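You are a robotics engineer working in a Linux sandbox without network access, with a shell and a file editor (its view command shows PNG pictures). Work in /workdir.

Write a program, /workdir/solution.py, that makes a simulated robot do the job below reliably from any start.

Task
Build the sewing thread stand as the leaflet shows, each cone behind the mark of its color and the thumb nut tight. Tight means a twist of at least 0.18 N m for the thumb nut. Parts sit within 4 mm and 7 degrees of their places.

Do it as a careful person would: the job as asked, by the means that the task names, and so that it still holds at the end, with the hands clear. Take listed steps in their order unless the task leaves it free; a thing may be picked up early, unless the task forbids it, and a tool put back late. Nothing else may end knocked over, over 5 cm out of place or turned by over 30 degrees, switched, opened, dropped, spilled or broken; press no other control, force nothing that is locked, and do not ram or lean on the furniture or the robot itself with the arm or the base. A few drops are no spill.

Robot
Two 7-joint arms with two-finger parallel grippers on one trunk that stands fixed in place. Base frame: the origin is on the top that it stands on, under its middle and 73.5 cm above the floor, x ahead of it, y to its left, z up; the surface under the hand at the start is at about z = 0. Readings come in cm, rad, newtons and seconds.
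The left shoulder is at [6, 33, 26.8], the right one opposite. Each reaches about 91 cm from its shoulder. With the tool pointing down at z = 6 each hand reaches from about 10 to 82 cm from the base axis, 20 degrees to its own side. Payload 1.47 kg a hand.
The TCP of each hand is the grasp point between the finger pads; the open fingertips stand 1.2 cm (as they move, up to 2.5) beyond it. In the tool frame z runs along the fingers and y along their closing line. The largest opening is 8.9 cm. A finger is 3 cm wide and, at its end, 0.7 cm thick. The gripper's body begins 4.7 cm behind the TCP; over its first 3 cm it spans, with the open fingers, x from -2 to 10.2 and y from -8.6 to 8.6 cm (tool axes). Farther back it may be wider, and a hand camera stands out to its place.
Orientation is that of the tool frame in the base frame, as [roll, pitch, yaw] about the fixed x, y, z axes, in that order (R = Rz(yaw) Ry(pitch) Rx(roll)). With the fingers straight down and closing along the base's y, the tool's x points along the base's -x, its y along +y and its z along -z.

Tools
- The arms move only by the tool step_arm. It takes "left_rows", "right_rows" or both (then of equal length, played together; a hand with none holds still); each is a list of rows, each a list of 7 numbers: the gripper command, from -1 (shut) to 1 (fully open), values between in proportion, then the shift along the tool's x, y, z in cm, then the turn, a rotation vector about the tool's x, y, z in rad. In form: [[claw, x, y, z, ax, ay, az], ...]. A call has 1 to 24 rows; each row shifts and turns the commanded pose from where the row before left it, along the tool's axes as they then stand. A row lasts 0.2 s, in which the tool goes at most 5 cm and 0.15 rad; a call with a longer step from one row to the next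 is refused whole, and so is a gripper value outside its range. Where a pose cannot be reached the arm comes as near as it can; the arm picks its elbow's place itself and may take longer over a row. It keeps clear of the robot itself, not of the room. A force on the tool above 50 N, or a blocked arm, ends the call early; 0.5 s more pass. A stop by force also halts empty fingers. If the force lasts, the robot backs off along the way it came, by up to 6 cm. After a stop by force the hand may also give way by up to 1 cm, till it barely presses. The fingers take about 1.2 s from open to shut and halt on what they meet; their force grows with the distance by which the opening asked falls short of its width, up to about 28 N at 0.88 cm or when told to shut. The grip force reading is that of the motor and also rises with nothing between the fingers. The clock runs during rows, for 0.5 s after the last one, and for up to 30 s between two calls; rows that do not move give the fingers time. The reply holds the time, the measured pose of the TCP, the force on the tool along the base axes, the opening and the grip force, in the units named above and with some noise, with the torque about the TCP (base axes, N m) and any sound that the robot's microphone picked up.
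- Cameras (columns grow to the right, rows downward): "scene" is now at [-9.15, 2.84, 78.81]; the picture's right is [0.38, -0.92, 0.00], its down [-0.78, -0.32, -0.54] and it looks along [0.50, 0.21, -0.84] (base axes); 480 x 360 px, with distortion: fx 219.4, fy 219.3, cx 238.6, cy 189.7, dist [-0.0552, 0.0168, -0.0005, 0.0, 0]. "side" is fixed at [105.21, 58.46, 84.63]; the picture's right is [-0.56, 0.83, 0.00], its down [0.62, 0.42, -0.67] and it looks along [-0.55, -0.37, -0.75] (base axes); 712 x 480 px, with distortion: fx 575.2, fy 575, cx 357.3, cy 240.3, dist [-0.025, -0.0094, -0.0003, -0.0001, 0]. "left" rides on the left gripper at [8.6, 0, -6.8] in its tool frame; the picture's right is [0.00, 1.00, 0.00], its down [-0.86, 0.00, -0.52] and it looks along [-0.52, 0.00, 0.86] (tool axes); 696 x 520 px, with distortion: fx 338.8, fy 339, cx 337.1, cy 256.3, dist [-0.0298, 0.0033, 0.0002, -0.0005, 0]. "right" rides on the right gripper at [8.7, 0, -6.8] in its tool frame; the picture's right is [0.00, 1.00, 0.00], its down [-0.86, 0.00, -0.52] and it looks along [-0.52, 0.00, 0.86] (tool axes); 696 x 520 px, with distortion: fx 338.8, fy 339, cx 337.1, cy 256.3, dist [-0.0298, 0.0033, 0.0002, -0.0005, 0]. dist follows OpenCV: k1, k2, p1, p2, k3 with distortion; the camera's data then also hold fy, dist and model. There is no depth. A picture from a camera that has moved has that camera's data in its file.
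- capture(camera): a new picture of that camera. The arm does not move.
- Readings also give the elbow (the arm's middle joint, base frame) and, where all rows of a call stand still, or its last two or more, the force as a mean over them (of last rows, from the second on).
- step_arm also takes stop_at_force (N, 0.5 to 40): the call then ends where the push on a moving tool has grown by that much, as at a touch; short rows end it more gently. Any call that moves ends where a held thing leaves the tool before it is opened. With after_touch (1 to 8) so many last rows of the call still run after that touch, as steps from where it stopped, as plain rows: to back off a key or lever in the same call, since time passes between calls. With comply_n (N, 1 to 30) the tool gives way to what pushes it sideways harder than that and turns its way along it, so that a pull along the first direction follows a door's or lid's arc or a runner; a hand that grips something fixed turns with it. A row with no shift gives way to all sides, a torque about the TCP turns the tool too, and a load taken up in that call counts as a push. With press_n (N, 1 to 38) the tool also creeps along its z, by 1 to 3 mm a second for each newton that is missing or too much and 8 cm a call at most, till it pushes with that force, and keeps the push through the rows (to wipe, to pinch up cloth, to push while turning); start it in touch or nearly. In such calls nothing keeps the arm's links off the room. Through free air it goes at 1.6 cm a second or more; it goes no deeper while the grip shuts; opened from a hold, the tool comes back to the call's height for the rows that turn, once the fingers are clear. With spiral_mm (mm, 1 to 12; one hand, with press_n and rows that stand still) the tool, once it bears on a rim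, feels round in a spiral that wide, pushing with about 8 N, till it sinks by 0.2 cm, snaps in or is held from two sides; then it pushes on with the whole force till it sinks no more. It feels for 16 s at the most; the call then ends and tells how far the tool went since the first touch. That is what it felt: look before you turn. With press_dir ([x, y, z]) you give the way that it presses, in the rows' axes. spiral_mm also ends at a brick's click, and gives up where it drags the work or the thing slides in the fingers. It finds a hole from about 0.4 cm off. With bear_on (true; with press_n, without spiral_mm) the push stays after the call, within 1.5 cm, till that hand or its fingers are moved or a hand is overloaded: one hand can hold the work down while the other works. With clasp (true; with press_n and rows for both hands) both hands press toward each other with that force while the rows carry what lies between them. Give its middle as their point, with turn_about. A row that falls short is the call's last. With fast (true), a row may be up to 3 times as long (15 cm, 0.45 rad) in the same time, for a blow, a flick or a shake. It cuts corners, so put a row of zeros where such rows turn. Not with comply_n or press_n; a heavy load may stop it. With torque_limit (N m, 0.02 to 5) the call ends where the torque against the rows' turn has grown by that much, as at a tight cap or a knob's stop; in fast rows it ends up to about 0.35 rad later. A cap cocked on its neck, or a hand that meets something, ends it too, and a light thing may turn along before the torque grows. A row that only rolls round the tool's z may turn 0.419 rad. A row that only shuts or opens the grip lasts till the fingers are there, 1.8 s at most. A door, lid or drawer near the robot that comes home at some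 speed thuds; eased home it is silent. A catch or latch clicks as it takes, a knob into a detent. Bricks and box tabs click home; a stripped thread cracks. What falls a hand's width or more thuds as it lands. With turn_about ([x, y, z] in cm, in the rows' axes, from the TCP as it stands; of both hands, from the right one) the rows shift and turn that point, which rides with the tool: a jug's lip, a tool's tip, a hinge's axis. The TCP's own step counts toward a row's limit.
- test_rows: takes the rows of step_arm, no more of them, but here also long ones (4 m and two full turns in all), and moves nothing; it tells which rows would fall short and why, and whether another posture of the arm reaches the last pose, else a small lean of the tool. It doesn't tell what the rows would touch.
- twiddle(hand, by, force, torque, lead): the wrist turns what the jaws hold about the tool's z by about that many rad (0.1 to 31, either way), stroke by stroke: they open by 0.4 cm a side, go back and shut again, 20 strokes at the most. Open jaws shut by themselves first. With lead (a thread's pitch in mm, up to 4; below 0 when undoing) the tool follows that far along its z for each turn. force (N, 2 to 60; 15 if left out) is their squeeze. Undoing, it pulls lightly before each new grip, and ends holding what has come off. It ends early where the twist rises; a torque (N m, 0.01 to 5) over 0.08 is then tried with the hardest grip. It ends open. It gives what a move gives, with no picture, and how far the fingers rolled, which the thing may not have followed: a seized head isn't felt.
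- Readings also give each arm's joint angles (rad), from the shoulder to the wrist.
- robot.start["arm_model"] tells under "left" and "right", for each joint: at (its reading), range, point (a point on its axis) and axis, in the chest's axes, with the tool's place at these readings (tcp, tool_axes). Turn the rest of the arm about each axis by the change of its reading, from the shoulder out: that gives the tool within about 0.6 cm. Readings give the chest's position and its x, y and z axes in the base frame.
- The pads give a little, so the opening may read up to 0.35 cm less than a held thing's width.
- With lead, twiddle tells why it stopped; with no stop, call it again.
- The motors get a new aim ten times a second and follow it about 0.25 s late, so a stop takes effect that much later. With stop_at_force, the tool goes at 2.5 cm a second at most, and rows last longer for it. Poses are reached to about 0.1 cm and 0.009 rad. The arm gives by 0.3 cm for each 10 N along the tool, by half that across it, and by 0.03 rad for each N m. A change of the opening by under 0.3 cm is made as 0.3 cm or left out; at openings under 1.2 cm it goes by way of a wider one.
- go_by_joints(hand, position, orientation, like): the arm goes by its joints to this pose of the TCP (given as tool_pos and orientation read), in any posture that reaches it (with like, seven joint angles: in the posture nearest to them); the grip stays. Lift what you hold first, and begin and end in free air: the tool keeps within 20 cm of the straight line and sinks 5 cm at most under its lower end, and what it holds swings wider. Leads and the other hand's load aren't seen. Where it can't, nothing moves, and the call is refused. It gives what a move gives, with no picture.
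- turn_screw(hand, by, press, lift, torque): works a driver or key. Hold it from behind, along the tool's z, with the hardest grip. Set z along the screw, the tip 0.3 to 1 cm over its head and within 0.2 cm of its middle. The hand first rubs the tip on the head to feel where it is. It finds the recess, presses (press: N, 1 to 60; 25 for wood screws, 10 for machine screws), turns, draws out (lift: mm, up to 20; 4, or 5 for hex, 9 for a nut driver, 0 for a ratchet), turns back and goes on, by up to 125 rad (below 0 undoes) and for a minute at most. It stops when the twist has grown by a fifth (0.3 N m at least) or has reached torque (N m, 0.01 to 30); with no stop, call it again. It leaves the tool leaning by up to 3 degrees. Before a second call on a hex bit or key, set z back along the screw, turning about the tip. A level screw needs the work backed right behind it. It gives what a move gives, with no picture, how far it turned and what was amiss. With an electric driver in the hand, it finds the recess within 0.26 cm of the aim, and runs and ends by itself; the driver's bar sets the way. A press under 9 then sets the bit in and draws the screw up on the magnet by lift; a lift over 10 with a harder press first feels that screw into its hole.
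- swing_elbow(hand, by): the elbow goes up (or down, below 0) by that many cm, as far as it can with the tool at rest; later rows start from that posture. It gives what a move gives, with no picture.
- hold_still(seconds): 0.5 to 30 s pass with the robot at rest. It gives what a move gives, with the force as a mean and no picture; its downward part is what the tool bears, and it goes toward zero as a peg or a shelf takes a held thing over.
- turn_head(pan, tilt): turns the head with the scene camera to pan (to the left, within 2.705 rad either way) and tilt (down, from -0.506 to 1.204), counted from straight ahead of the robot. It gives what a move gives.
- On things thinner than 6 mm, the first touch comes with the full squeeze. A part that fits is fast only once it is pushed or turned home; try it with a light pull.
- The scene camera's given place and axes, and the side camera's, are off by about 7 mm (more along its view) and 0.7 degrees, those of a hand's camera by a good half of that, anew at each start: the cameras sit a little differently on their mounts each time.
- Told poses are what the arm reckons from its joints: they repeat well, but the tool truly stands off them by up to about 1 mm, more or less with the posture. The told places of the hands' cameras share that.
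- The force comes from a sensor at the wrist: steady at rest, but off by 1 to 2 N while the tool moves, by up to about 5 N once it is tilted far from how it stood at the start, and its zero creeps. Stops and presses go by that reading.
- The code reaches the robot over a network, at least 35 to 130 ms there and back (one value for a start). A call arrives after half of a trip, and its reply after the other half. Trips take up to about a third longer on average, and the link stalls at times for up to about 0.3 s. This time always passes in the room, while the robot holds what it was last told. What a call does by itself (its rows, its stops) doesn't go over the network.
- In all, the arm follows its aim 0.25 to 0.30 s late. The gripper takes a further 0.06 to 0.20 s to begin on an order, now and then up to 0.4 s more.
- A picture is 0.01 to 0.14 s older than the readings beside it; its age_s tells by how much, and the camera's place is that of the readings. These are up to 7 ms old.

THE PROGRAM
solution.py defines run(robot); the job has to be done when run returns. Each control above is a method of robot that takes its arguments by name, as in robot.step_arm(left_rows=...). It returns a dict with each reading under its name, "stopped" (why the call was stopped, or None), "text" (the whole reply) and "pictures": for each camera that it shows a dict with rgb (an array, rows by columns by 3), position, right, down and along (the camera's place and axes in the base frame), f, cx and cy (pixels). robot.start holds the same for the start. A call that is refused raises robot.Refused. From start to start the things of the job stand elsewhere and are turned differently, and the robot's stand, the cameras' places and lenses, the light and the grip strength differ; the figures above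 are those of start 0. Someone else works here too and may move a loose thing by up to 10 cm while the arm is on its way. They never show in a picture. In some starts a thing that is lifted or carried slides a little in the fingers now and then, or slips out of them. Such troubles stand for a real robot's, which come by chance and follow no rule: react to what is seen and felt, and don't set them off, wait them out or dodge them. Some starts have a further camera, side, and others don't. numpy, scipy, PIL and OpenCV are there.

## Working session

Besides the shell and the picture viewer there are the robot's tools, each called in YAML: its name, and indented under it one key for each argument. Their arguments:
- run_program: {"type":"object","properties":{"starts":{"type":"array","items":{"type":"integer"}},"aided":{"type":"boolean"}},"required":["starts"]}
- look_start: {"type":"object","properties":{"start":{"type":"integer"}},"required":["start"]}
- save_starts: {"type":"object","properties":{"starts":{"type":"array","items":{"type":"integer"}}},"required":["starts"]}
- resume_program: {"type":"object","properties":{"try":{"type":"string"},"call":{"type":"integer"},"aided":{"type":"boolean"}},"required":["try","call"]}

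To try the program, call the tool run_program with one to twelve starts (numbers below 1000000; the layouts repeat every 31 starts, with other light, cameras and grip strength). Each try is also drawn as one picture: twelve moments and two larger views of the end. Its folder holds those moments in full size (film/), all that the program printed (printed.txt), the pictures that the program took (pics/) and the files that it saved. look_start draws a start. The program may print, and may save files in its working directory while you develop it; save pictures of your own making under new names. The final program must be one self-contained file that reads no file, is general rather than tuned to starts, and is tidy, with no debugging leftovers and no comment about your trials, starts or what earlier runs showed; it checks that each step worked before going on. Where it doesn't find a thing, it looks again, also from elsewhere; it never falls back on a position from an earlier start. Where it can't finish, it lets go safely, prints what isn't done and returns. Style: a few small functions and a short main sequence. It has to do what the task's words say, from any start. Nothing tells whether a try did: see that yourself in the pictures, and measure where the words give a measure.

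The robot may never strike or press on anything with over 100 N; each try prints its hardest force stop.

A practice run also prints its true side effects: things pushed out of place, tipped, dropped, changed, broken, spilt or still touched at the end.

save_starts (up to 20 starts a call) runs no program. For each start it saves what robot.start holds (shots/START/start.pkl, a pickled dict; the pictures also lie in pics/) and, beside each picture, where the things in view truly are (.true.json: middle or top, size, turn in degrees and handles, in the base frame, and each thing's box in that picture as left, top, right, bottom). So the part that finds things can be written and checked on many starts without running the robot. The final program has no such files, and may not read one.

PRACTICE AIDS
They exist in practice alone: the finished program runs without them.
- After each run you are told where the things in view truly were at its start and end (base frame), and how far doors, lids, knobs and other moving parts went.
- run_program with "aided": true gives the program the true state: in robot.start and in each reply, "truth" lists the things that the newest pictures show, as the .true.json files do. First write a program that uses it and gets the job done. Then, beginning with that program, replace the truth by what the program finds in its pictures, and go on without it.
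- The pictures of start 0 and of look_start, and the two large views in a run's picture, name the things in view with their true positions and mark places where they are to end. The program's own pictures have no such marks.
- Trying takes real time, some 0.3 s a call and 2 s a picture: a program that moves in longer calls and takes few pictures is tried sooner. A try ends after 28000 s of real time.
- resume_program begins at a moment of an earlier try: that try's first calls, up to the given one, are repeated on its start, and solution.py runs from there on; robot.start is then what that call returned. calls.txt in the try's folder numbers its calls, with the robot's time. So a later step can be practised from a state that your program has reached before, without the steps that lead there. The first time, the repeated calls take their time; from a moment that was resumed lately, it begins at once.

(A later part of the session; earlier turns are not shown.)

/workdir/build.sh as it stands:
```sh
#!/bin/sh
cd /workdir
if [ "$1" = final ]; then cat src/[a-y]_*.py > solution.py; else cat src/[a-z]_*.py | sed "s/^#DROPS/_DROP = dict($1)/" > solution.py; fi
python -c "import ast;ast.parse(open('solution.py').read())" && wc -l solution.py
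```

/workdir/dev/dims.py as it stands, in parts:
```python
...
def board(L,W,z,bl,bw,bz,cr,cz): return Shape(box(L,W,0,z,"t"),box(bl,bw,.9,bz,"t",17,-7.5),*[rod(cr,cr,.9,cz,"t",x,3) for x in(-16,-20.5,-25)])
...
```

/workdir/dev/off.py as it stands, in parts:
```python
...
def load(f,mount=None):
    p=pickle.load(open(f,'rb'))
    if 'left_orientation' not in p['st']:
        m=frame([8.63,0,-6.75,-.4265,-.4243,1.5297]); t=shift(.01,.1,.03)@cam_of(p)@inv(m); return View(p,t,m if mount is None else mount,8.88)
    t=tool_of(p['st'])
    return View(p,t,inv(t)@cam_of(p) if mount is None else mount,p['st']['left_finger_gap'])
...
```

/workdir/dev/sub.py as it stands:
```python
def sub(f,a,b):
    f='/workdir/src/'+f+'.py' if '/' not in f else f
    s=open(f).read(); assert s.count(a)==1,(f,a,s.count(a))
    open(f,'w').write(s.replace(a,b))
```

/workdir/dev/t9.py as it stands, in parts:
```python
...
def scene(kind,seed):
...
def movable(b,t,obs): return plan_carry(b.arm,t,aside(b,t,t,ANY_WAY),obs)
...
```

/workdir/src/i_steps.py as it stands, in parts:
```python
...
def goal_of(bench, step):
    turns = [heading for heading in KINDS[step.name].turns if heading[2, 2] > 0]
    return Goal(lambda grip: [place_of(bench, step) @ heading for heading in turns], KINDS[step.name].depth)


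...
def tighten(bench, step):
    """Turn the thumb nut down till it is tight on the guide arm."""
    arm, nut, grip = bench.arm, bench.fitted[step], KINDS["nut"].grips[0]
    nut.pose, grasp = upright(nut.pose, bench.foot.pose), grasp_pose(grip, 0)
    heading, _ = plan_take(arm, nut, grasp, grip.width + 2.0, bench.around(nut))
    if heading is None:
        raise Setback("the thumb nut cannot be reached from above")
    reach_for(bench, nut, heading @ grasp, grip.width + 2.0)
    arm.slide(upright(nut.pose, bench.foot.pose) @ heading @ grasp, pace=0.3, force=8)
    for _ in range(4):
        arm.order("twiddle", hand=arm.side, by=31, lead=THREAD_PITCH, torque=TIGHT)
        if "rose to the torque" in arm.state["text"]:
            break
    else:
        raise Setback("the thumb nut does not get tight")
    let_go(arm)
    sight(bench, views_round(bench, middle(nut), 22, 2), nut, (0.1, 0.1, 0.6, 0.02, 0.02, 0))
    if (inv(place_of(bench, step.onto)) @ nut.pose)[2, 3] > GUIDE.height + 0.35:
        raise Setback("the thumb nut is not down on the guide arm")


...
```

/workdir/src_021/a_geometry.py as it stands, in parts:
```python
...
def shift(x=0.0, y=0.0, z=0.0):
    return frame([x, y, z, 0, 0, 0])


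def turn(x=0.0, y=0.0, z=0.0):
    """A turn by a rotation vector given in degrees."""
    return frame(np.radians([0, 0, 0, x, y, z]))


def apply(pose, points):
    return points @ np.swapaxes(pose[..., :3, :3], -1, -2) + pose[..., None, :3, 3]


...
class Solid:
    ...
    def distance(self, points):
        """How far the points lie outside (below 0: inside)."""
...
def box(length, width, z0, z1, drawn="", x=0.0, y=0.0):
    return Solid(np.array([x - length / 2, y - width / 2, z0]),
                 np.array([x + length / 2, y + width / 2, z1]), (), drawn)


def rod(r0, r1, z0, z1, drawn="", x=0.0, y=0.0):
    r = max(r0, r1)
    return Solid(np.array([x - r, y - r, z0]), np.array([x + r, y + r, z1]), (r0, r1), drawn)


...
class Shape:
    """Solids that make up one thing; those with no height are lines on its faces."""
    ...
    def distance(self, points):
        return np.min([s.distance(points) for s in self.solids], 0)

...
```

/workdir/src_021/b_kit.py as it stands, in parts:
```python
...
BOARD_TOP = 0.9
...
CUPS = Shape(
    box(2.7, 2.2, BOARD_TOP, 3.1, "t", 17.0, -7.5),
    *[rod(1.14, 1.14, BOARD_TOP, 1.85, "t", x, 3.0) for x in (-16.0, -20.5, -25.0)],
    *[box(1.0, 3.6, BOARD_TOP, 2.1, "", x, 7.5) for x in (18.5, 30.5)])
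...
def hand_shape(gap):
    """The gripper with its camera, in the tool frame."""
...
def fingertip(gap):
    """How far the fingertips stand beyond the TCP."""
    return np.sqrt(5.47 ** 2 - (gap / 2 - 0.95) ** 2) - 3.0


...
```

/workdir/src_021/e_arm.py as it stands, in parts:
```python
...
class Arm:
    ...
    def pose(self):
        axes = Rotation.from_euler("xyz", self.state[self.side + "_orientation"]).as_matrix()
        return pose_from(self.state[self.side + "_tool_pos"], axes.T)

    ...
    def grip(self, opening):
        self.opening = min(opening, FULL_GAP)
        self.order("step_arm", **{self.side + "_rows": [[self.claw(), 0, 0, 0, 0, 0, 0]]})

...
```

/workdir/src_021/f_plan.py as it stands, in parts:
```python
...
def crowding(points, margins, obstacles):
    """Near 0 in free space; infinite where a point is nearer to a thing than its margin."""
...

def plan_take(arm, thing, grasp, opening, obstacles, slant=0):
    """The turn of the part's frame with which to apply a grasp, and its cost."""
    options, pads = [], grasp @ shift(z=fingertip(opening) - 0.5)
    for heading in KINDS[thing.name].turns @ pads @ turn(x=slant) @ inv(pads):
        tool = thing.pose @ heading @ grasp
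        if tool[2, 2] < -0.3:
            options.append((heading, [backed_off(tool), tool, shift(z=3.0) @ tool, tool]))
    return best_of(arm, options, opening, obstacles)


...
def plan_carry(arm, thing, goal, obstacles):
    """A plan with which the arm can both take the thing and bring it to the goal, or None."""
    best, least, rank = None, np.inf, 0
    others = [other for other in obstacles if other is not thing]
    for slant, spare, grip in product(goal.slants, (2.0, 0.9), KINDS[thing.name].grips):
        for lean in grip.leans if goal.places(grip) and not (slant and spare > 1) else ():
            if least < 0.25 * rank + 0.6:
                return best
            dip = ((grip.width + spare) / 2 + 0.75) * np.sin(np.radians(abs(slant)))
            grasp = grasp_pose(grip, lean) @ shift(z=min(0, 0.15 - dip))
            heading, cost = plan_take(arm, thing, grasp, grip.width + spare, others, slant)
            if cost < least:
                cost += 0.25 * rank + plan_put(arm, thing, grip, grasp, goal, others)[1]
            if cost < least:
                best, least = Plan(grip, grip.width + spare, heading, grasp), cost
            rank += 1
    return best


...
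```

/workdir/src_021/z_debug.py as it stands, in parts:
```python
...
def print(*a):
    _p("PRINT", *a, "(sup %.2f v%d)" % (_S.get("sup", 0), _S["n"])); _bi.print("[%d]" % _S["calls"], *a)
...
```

View /workdir/pics/peg.png

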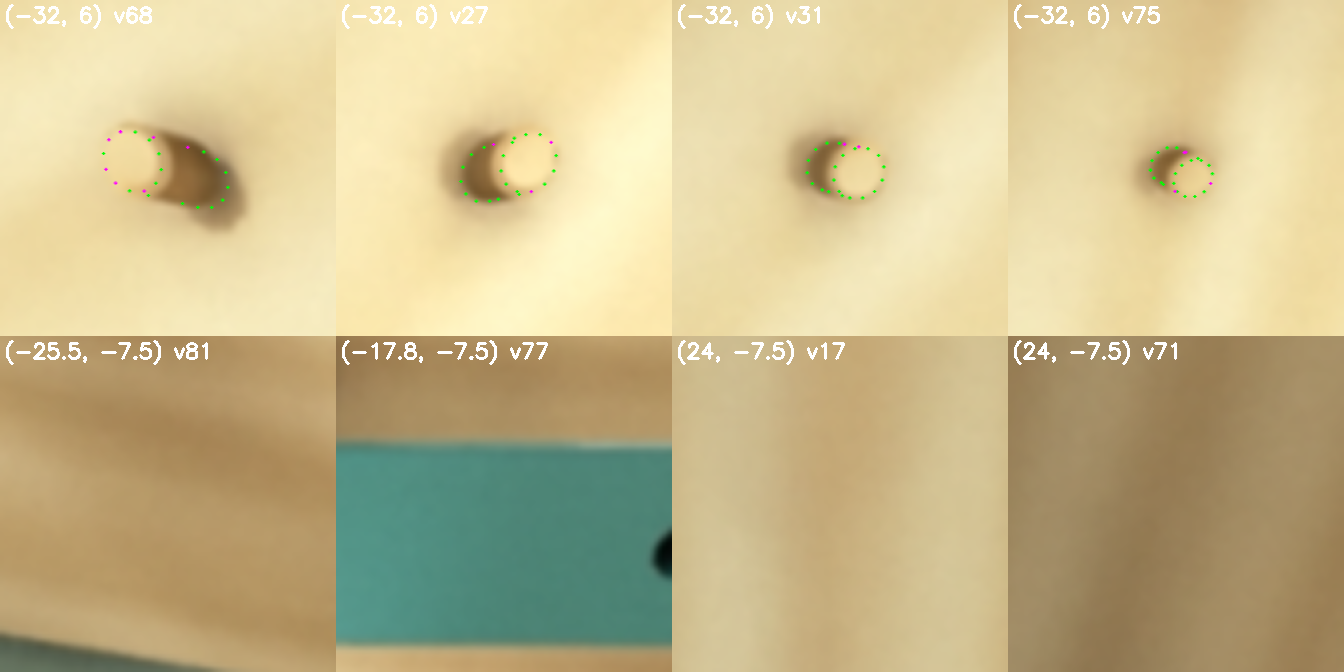

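```bash
cd /workdir; python - <<'E'
exec(open('/workdir/dev/sub.py').read())
sub('b_kit','''    box(2.7, 2.2, BOARD_TOP, 3.1, "t", 17.0, -7.5),
''','''    box(2.7, 2.2, BOARD_TOP, 3.1, "t", 17.0, -7.5), rod(0.45, 0.45, BOARD_TOP, 1.8, "", -32.0, 6.0),
''')
sub('f_plan','''def plan_take(arm, thing, grasp, opening, obstacles, slant=0):
    """The turn of the part's frame with which to apply a grasp, and its cost."""
    options, pads = [], grasp @ shift(z=fingertip(opening) - 0.5)
''','''def closes_freely(tool, width, obstacles):
    """Whether the fingers get to a width without meeting something else."""
    return np.isfinite(crowding(apply(tool, hand_shape(width).skin), 0.02, obstacles))


def plan_take(arm, thing, grasp, width, opening, obstacles, slant=0):
    """The turn of the part's frame with which to apply a grasp, and its cost."""
    options, pads = [], grasp @ shift(z=fingertip(opening) - 0.5)
''')
sub('f_plan','''        if tool[2, 2] < -0.3:
            options.append((heading''','''        if tool[2, 2] < -0.3 and closes_freely(tool, width, obstacles):
            options.append((heading''')
sub('f_plan','plan_take(arm, thing, grasp, grip.width + spare, others, slant)','plan_take(arm, thing, grasp, grip.width, grip.width + spare, others, slant)')
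sub('i_steps','plan_take(arm, nut, grasp, grip.width + 2.0,','plan_take(arm, nut, grasp, grip.width, grip.width + 2.0,')
E
cat dev/t9.py | cut -c1-260; echo ----; cat dev/t17.py | cut -c1-260
```

```text
# Monte Carlo: fallen parts round the stand -> is there a plan?
import sys; ARG=sys.argv[1:]; exec(open('/workdir/dev/t3.py').read().split("if __name__")[0])
LIES={'cone':[(0,0),(95,0),(95,0),(95,0),(180,0)],'holder':[(0,0),(114,0),(114,0),(180,0)],'spindle':[(90,0)],'nut':[(0,0),(90,0),(180,0)],'guide':[(0,0),(0,90)],'mast':[(87,0),(87,90)]}
def scene(kind,seed):
    rng=np.random.default_rng(seed); s=int(rng.integers(31)); W,A,_,F=world(s)
    b=Bench.__new__(Bench); b.arm=A; g=lambda n:[t for t in W if t.name==n]
    b.fixed=g('table')+g('pillar')+g('trunk'); b.leaflet,b.board,b.foot=g('leaflet')[0],g('board')[0],g('foot')[0]
    b.loose=[t for t in W if t.name in KINDS]; b.fitted={}; b.steps=leaflet_steps(('blue','yellow','red'))
    step=rng.choice([x for x in b.steps if x.name==kind])
    for x in b.steps:
        t=[p for p in b.loose if x.takes(p)][0]
        if x is step: break
        t.pose=place_of(b,x); b.loose.remove(t); b.fitted[x]=t
    for _ in range(999):
        p=F@shift(rng.uniform(-17,17),rng.uniform(-14,8)); tilt,roll=LIES[kind][rng.integers(len(LIES[kind]))]
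        on=lambda o:o.shape.solids[0].distance(apply(inv(o.pose),np.array([[*p[:2,3],o.pose[2,3]+.3]])))[0]<0
        z=2.3 if on(b.foot) else .9 if on(b.board) else 0
        t.pose=shift(*p[:2,3],z)@turn(z=rng.uniform(0,360))@resting(t.shape,turn(y=tilt)@(turn(x=roll) if kind=='guide' else turn(z=roll)))
        if np.isfinite(crowding(apply(shift(z=.12)@t.pose,t.shape.skin),.03,b.around(t))) and all(t.shape.distance(apply(inv(t.pose)@o.pose,o.shape.skin)).min()>-.05 for o in b.parts if o is not t): break
    return b,step,t,s,tilt
def movable(b,t,obs): return plan_carry(b.arm,t,aside(b,t,t,ANY_WAY),obs)
if __name__=='__main__':
  kind=ARG[0]; cnt={}
  if ARG[2:]: _c=crowding; crowding=lambda p,m,o:_c(p,np.multiply(m,.6),o)
  for seed in range(int(ARG[1])):
    b,step,t,s,tilt=scene(kind,seed); t0=time.time()
    if plan_carry(b.arm,t,goal_of(b,step),b.things): r='direct'
    elif movable(b,t,b.things): r='aside'
    else:
        r='NONE'
        for label,names in (('cones',['cone']),('holders',['cone','holder']),('spindles',['cone','holder','spindle']),('mast',['mast','guide']),('all',list(KINDS))):
            if movable(b,t,[o for o in b.things if o.name not in names]): r=label; break
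        print(seed,'lay',s,step,'tilt',tilt,(inv(b.foot.pose)@[*middle(t),1])[:3].round(1),'axis',(inv(b.foot.pose)@t.pose)[:3,2].round(1),r,'%.0fs'%(time.time()-t0),flush=True)
    cnt[r]=cnt.get(r,0)+1
  print(kind,cnt)
----
# nuts far out: is there a plan?
import sys; ARG=sys.argv[1:]; sys.argv=sys.argv[:1]; exec(open('/workdir/dev/t9.py').read().split("if __name__=='__main__':\n  kind")[0])
b,step,t,s,tilt=scene('nut',0)
for x,y,tl in [(27,-17,180),(27,-17,0),(7.3,.1,0),(10,0,0),(12,-5,180),(12,10,0),(10,20,180),(15,33,0),(80,-10,0),(85,10,180),(50,34,180),(20,-25,180),(50,-22,0)]:
    t.pose=shift(x,y,0)@resting(t.shape,turn(y=tl)); t0=time.time()
    r='direct' if plan_carry(b.arm,t,goal_of(b,step),b.things) else 'aside' if movable(b,t,b.things) else 'NONE'
    print(x,y,tl,r,'%.0fs'%(time.time()-t0),flush=True)
```

```bash
cd /workdir; cat > dev/t24.py <<'E'
# does the closing check lose plans?  and does it keep off the peg?
import sys; ARG0=sys.argv[1:]; sys.argv=sys.argv[:1]; exec(open('/workdir/dev/t9.py').read().split("if __name__=='__main__':\n  kind")[0])
CF=closes_freely
def res(b,step,t): return 'direct' if plan_carry(b.arm,t,goal_of(b,step),b.things) else 'aside' if movable(b,t,b.things) else 'NONE'
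if ARG0[0]=='peg':
    b,step,t,s,tilt=scene('nut',0); peg=b.board.pose@shift(-32,6,BOARD_TOP); o=[]
    for r,a in [(0,0)]+[(r,a) for r in (1.72,2.2,2.8) for a in range(0,360,45)]:
        t.pose=peg@turn(z=a)@shift(r); p=plan_carry(b.arm,t,goal_of(b,step),b.things)
        if not p: o.append('%.1f/%d:NONE'%(r,a)); continue
        tool=t.pose@p.heading@p.grasp; pts=apply(inv(tool)@peg,Shape(rod(.3,.3,0,.9)).skin)
        o.append('%.1f/%d:%.2f'%(r,a,min(hand_shape(g).distance(pts).min() for g in (2.75,3.5,4.2,p.opening))))
    print(' '.join(o),flush=True); ARG0=ARG0[1:]
for kind in ARG0:
    cnt=Counter(); T=[0,0]
    for seed in range(14):
        b,step,t,s,tilt=scene(kind,seed); r=[]
        for k,f in enumerate((lambda *a:True,CF)):
            closes_freely=f; t0=time.time(); r.append(res(b,step,t)); T[k]+=time.time()-t0
        cnt['>'.join(r)]+=1
    print(kind,dict(cnt),np.round(T),flush=True)
E
export OMP_NUM_THREADS=1; (timeout 560 python dev/t24.py peg nut holder mast > /tmp/a0 2>&1 &) ; timeout 560 python dev/t24.py cone spindle guide > /tmp/a1 2>&1; for i in $(seq 20); do pgrep -f t24.py >/dev/null || break; sleep 1; done; cat /tmp/a0 /tmp/a1
```

```text
0.0/0:1.07 1.7/0:0.14 1.7/45:0.15 1.7/90:0.01 1.7/135:1.24 1.7/180:0.01 1.7/225:0.15 1.7/270:0.14 1.7/315:1.15 2.2/0:0.24 2.2/45:0.24 2.2/90:0.24 2.2/135:1.49 2.2/180:0.24 2.2/225:0.24 2.2/270:0.24 2.2/315:1.15 2.8/0:0.35 2.8/45:0.39 2.8/90:0.64 2.8/135:0.81 2.8/180:0.64 2.8/225:0.23 2.8/270:0.35 2.8/315:1.41
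cone {'direct>direct': 5, 'aside>aside': 9} [61. 66.]
spindle {'direct>direct': 11, 'aside>aside': 1, 'NONE>NONE': 2} [25. 27.]
guide {'direct>direct': 5, 'aside>aside': 8, 'NONE>NONE': 1} [15. 15.]
```

```bash
cd /workdir; pgrep -f t24.py; sleep 45; tail -3 /tmp/a0 | cut -c1-150; sed -i 's/rod(0.45, 0.45, BOARD_TOP, 1.8, "", -32.0, 6.0)/rod(0.6, 0.6, BOARD_TOP, 1.8, "", -32.0, 6.0)/' src/b_kit.py; export OMP_NUM_THREADS=1; timeout 300 python dev/t24.py peg; tail -3 /tmp/a0 | cut -c1-150
```

```text
1799
1801
0.0/0:1.07 1.7/0:0.14 1.7/45:0.15 1.7/90:0.01 1.7/135:1.24 1.7/180:0.01 1.7/225:0.15 1.7/270:0.14 1.7/315:1.15 2.2/0:0.24 2.2/45:0.24 2.2/90:0.24 2.2/
nut {'NONE>NONE': 6, 'aside>aside': 4, 'direct>direct': 4} [41. 41.]
0.0/0:1.07 1.7/0:0.14 1.7/45:0.15 1.7/90:0.40 1.7/135:1.24 1.7/180:0.40 1.7/225:0.15 1.7/270:0.14 1.7/315:1.15 2.2/0:0.24 2.2/45:0.24 2.2/90:0.24 2.2/135:1.49 2.2/180:0.24 2.2/225:0.24 2.2/270:0.24 2.2/315:1.15 2.8/0:0.35 2.8/45:0.39 2.8/90:0.64 2.8/135:0.81 2.8/180:0.64 2.8/225:0.39 2.8/270:0.35 2.8/315:1.41
nut {'NONE>NONE': 6, 'aside>aside': 4, 'direct>direct': 4} [41. 41.]
holder {'aside>aside': 9, 'NONE>NONE': 3, 'direct>direct': 2} [67. 71.]
mast {'aside>aside': 2, 'NONE>NONE': 2, 'direct>direct': 10} [7. 9.]
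```

```bash
cd /workdir; ./build.sh
```

```text
1886 solution.py
```

run_program:
  starts: [115,124]
  aided: true

```text
start 115: the program ran to its end; ended at 877 s after 386 calls; force stops 0; side effects: none; picture: runs/022_start115/film.png
truly, at the start (base frame, cm): thread stand foot middle [50.0, 10.5, 2.7], turned -180.0 degrees; mast middle [67.0, 8.5, 8.7], turned -180.0 degrees; spindle middle [34.0, 19.0, 4.9], turned -180.0 degrees; cone holder middle [65.2, 33.4, 1.6], turned 159.0 degrees; red mini cone middle [19.9, 7.1, 4.5], turned 45.0 degrees; spindle middle [29.5, 19.0, 4.9], turned -180.0 degrees; cone holder middle [46.9, 25.2, 2.5], turned 160.0 degrees; yellow mini cone middle [74.0, 8.5, 4.5], turned -180.0 degrees; spindle middle [25.0, 19.0, 4.9], turned -180.0 degrees; cone holder middle [34.0, 33.0, 1.6], turned 65.0 degrees; blue mini cone middle [32.2, 8.5, 4.5], turned -180.0 degrees; guide arm middle [74.5, 23.5, 2.5], turned -180.0 degrees; thumb nut middle [16.1, 21.4, 1.7], turned -32.0 degrees; thread stand leaflet middle [47.7, -9.8, 13.3], turned 177.0 degrees; thread stand parts board middle [50.0, 16.0, 1.6], turned -180.0 degrees
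truly, at the end (base frame, cm): thread stand foot middle [50.0, 10.5, 2.7], turned 180.0 degrees; mast middle [50.0, 6.7, 10.1], turned 179.0 degrees; spindle middle [50.0, 12.7, 6.3], turned -165.0 degrees; cone holder middle [58.6, 12.6, 5.3], turned 124.0 degrees; red mini cone middle [58.5, 12.6, 7.8], turned 105.0 degrees; spindle middle [41.5, 12.7, 6.3], turned -149.0 degrees; cone holder middle [50.0, 12.6, 5.3], turned 130.0 degrees; yellow mini cone middle [50.0, 12.6, 7.8], turned 121.0 degrees; spindle middle [58.5, 12.7, 6.3], turned -135.0 degrees; cone holder middle [41.4, 12.6, 5.3], turned -145.0 degrees; blue mini cone middle [41.4, 12.6, 7.8], turned 165.0 degrees; guide arm middle [50.0, 6.7, 16.2], turned 178.0 degrees; thumb nut middle [50.0, 6.7, 17.4], turned 21.0 degrees; thread stand leaflet middle [47.7, -9.8, 13.3], turned 177.0 degrees; thread stand parts board middle [50.0, 16.0, 1.6], turned 180.0 degrees
[386] The thread stand is built and its thumb nut is tight.

start 124: the program ran to its end; ended at 983 s after 458 calls; force stops 0; side effects: none; picture: runs/022_start124/film.png
truly, at the start (base frame, cm): thread stand foot middle [50.0, 10.6, 2.7], turned -180.0 degrees; mast middle [67.0, 8.5, 8.7], turned -180.0 degrees; spindle middle [34.0, 19.0, 4.9], turned -180.0 degrees; cone holder middle [85.4, 6.7, 2.5], turned 123.0 degrees; red mini cone middle [22.9, 7.1, 4.5], turned 104.0 degrees; spindle middle [29.5, 19.0, 4.9], turned -180.0 degrees; cone holder middle [52.4, 32.2, 1.6], turned 78.0 degrees; yellow mini cone middle [74.0, 8.5, 4.5], turned -180.0 degrees; spindle middle [25.0, 19.0, 4.9], turned -180.0 degrees; cone holder middle [12.7, 23.9, 2.5], turned -177.0 degrees; blue mini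 cone middle [32.2, 8.5, 4.5], turned -180.0 degrees; guide arm middle [74.5, 23.5, 2.5], turned -180.0 degrees; thumb nut middle [18.0, 22.0, 1.7], turned -180.0 degrees; thread stand leaflet middle [53.1, -11.6, 13.3], turned -168.0 degrees; thread stand parts board middle [50.0, 16.0, 1.6], turned -180.0 degrees
truly, at the end (base frame, cm): thread stand foot middle [50.0, 10.6, 2.7], turned -180.0 degrees; mast middle [50.0, 6.7, 10.1], turned -180.0 degrees; spindle middle [50.0, 12.7, 6.3], turned -164.0 degrees; cone holder middle [58.5, 12.7, 5.3], turned 62.0 degrees; red mini cone middle [58.5, 12.6, 7.8], turned 180.0 degrees; spindle middle [41.5, 12.7, 6.3], turned -149.0 degrees; cone holder middle [50.1, 12.8, 5.3], turned 33.0 degrees; yellow mini cone middle [50.1, 12.8, 7.8], turned 105.0 degrees; spindle middle [58.5, 12.7, 6.3], turned -135.0 degrees; cone holder middle [41.6, 12.7, 5.3], turned 64.0 degrees; blue mini cone middle [41.6, 12.7, 7.8], turned 165.0 degrees; guide arm middle [50.0, 6.7, 16.2], turned 179.0 degrees; thumb nut middle [50.0, 6.7, 17.4], turned -94.0 degrees; thread stand leaflet middle [53.1, -11.6, 13.3], turned -168.0 degrees; thread stand parts board middle [50.0, 16.0, 1.6], turned -180.0 degrees
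[294] Setback: the cone is not where it was.
[458] The thread stand is built and its thumb nut is tight.
```

```bash
cd /workdir; grep -A5 "TAKE left nut" runs/022_start115/log.txt | sed 's/  */ /g' | cut -c1-150;  grep -A4 "TAKE left holder \+\[ *12" runs/022_start124/log.txt | sed 's/  */ /g' | cut -c1-150; grep -h -E "swing off|carry off|swing failed|step_arm F" runs/022_*/log.txt runs/020_*/log.txt | grep -v "force on the tool changed" | sed 's/  */ /g' | cut -c1-220 | head -12
```

```text
[335 626s] TAKE left nut [16.17 21.43 0.86] grip 0 open 4.8 hand 30 tilt 2 lean 30 head -179
[340 640s] sight v60 nut sup 0.79 moved [-0.65 0.01 0.66 0.35 -0.12 -0. ] err(mm) [ 0. -0. 0.2] tilt 2.4/0
[343 646s] sight v61 nut sup 0.84 moved [ 0.05 -0.23 0.3 -0.01 -0.08 0. ] err(mm) [ 0.1 -0.3 0.5] tilt 2.4/0
[345 649s] taken gap 2.82
[348 658s] PUT nut [50.11 6.56 17.2 ] tilt 0 hand 30
[350 659s] grip v62 sup 0.78 moved [-0.11 -0.07 -0.04 -0. -0.04 0.01] err(mm) [-0.1 -1.6 1.2] tilt 0.2/2
[182 323s] TAKE left holder [12.66 23.92 0.97] grip 0 open 4.5 hand 36 tilt 1 lean 35 head 180
[188 333s] sight v36 holder sup 0.86 moved [-0.17 -0.28 -0.33 -0.67 -0.37 -0. ] err(mm) [-0.5 0.2 0.4] tilt 0.8/0
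[191 339s] sight v37 holder sup 0.98 moved [ 0.47 0.08 0.05 0.55 -0.02 0. ] err(mm) [0. 0.1 0.5] tilt 0.4/0
[193 342s] taken gap 2.48
[198 358s] carry off [ 0.02 0.01 0.01 0.01 0. -0. ] [-0.76 0.06 0.81 -0.01 -0.14 0.08 0.1 ] [ 3.18 2.63 -0.29]
[192 356s] carry off [-0.09 -0.09 -0.06 -0. -0. 0. ] [-1.01 -0.2 1. -0. 0.43 -0.01 -0.36] [-7.31 -8.22 -2.09]
[193 358s] carry off [ 0.06 0.01 0.02 0.01 -0. 0. ] [-1.59 -0.55 1.51 0.03 0.69 -0.11 -0.52] [-10.8 -10.41 -4.2 ]
[198 358s] carry off [ 0.02 0.01 0.01 0.01 0. -0. ] [-0.76 0.06 0.81 -0.01 -0.14 0.08 0.1 ] [ 3.18 2.63 -0.29]
[325 607s] swing failed [15.71 19.77 20.28] [ 0.88 -1.36 -0. 2.98 0.04 1.45 2.62] the left arm refused a move: it found no way there; nothing moved
[179 320s] carry off [ 0.01 0.1 0.03 -0. -0. 0. ] [-0.66 0.18 0.86 0.01 -0.47 -0.05 0.31] [ 2.72 9.13 -2.43]
[207 373s] carry off [ 0. -0.02 -0.07 0. 0.01 -0. ] [-0.9 -0.12 0.89 0. 0.3 -0.02 -0.24] [-4.9 -5.47 -0.92]
[208 376s] carry off [ 0.05 -0.08 0.08 0. -0.01 0. ] [-1.25 0.13 1.29 -0.02 -0.18 0.1 0.14] [ 3.68 3.02 -0.46]
[396 885s] swing off [ 0. -0.01 0.03 -0. 0. -0. ] [-0.25 0. 0.25 0. -0. -0. 0. ]
[190 353s] carry off [-0.04 -0.03 0.13 0. 0. 0. ] [-1.14 -0.02 1.14 0. 0.03 -0.01 -0.02] [-0.56 -0.38 0.01]
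[218 379s] carry off [ 0.1 -0.05 -0. -0. -0. -0. ] [-1.49 -0.4 1.43 0.01 0.39 -0.04 -0.36] [-8.74 -8.61 -2.72]
[220 384s] carry off [-0.07 0.05 0.03 0. -0. 0.01] [-2.19 -0.43 2.14 0.02 0.21 -0.1 -0.16] [-4.65 -3.74 -0.62]
[158 274s] step_arm F [-0.3, 0.3, -0.1] gap 0.0 stopped in row 11 (left hand): the held thing left the tool; the commanded pose is now the measured one
```

```bash
cd /workdir; cat > solution.py <<'E'
def run(robot):
    print("\n".join(l[:260] for l in robot.start["text"].split("\n") if not l.startswith(("right_", "chest", "head"))))
E
```

```text
(no output)
```

resume_program:
  try: "021_start124"
  call: 246

```text
start 124: the program ran to its end; ended at 456 s after 0 calls; force stops 0; side effects: none; picture: runs/023_start124/film.png
truly, at the start (base frame, cm): thread stand foot middle [50.0, 10.6, 2.7], turned -180.0 degrees; mast middle [67.0, 8.5, 8.7], turned -180.0 degrees; spindle middle [34.0, 19.0, 4.9], turned -180.0 degrees; cone holder middle [85.4, 6.7, 2.5], turned 123.0 degrees; red mini cone middle [22.9, 7.1, 4.5], turned 104.0 degrees; spindle middle [29.5, 19.0, 4.9], turned -180.0 degrees; cone holder middle [52.4, 32.2, 1.6], turned 78.0 degrees; yellow mini cone middle [74.0, 8.5, 4.5], turned -180.0 degrees; spindle middle [25.0, 19.0, 4.9], turned -180.0 degrees; cone holder middle [12.7, 23.9, 2.5], turned -177.0 degrees; blue mini cone middle [32.2, 8.5, 4.5], turned -180.0 degrees; guide arm middle [74.5, 23.5, 2.5], turned -180.0 degrees; thumb nut middle [18.0, 22.0, 1.7], turned -180.0 degrees; thread stand leaflet middle [53.1, -11.6, 13.3], turned -168.0 degrees; thread stand parts board middle [50.0, 16.0, 1.6], turned -180.0 degrees
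truly, at the end (base frame, cm): thread stand foot middle [50.0, 10.6, 2.7], turned -180.0 degrees; mast middle [50.0, 6.7, 10.1], turned -180.0 degrees; spindle middle [50.0, 12.7, 6.3], turned -165.0 degrees; cone holder middle [85.4, 6.7, 2.5], turned 123.0 degrees; red mini cone middle [22.9, 7.1, 4.5], turned 104.0 degrees; spindle middle [41.5, 12.7, 6.3], turned -150.0 degrees; cone holder middle [50.1, 12.8, 5.3], turned -151.0 degrees; yellow mini cone middle [74.0, 8.5, 4.5], turned -180.0 degrees; spindle middle [58.5, 12.7, 6.3], turned -119.0 degrees; cone holder middle [12.7, 23.9, 2.5], turned -177.0 degrees; blue mini cone middle [32.2, 8.5, 4.5], turned -180.0 degrees; guide arm middle [74.5, 23.5, 2.5], turned -180.0 degrees; thumb nut middle [18.0, 22.0, 1.7], turned -180.0 degrees; thread stand parts board middle [50.0, 16.0, 1.6], turned -180.0 degrees
time_s: 456.3
left_tool_pos: [13.69, 24.24, 5.16]
left_orientation: [3.14, -0.796, -2.878]
left_ft_force: [-1.3, -1.7, 0.0]
left_moment: [0.17, -0.14, -0.14]
left_finger_gap: 4.43
left_gripper_force: 0.0
left_joint angles: [0.188, -0.19, 0.028, 2.944, 0.37, 1.152, -2.953]
left_elbow: [5.58, 32.91, 56.61]
left hand out of reach, approached as far as the arm can: row 18 (row 18: the arm would meet the robot's body; short by 0.4 cm and 0.0 rad)
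left joints allow a turn about the tool's z of: [0.175, 0.0]
```

```bash
cd /workdir; ./build.sh final; python - <<'E'
import json,glob
P=sorted(glob.glob('/workdir/runs/021_start124/pics/*left.json')); d=json.load(open(P[50])); print({k:d[k] for k in ('position','right','down','along')})
E
```

```text
1772 solution.py
{'position': [16.62, 24.94, 23.49], 'right': [-0.261, 0.9654, 0.0031], 'down': [0.9347, 0.2535, -0.2489], 'along': [-0.2411, -0.062, -0.9686]}
```

```bash
cd /workdir; awk 'length>120' solution.py | wc -l; grep -c -i -E "pickle|truth|debug" solution.py; cp -r src src_024; cp solution.py /workdir/dev/final_024.py; md5sum solution.py
```

```text
0
0
bd4e05eefcf036b29a68188f8780a4bb  solution.py
```

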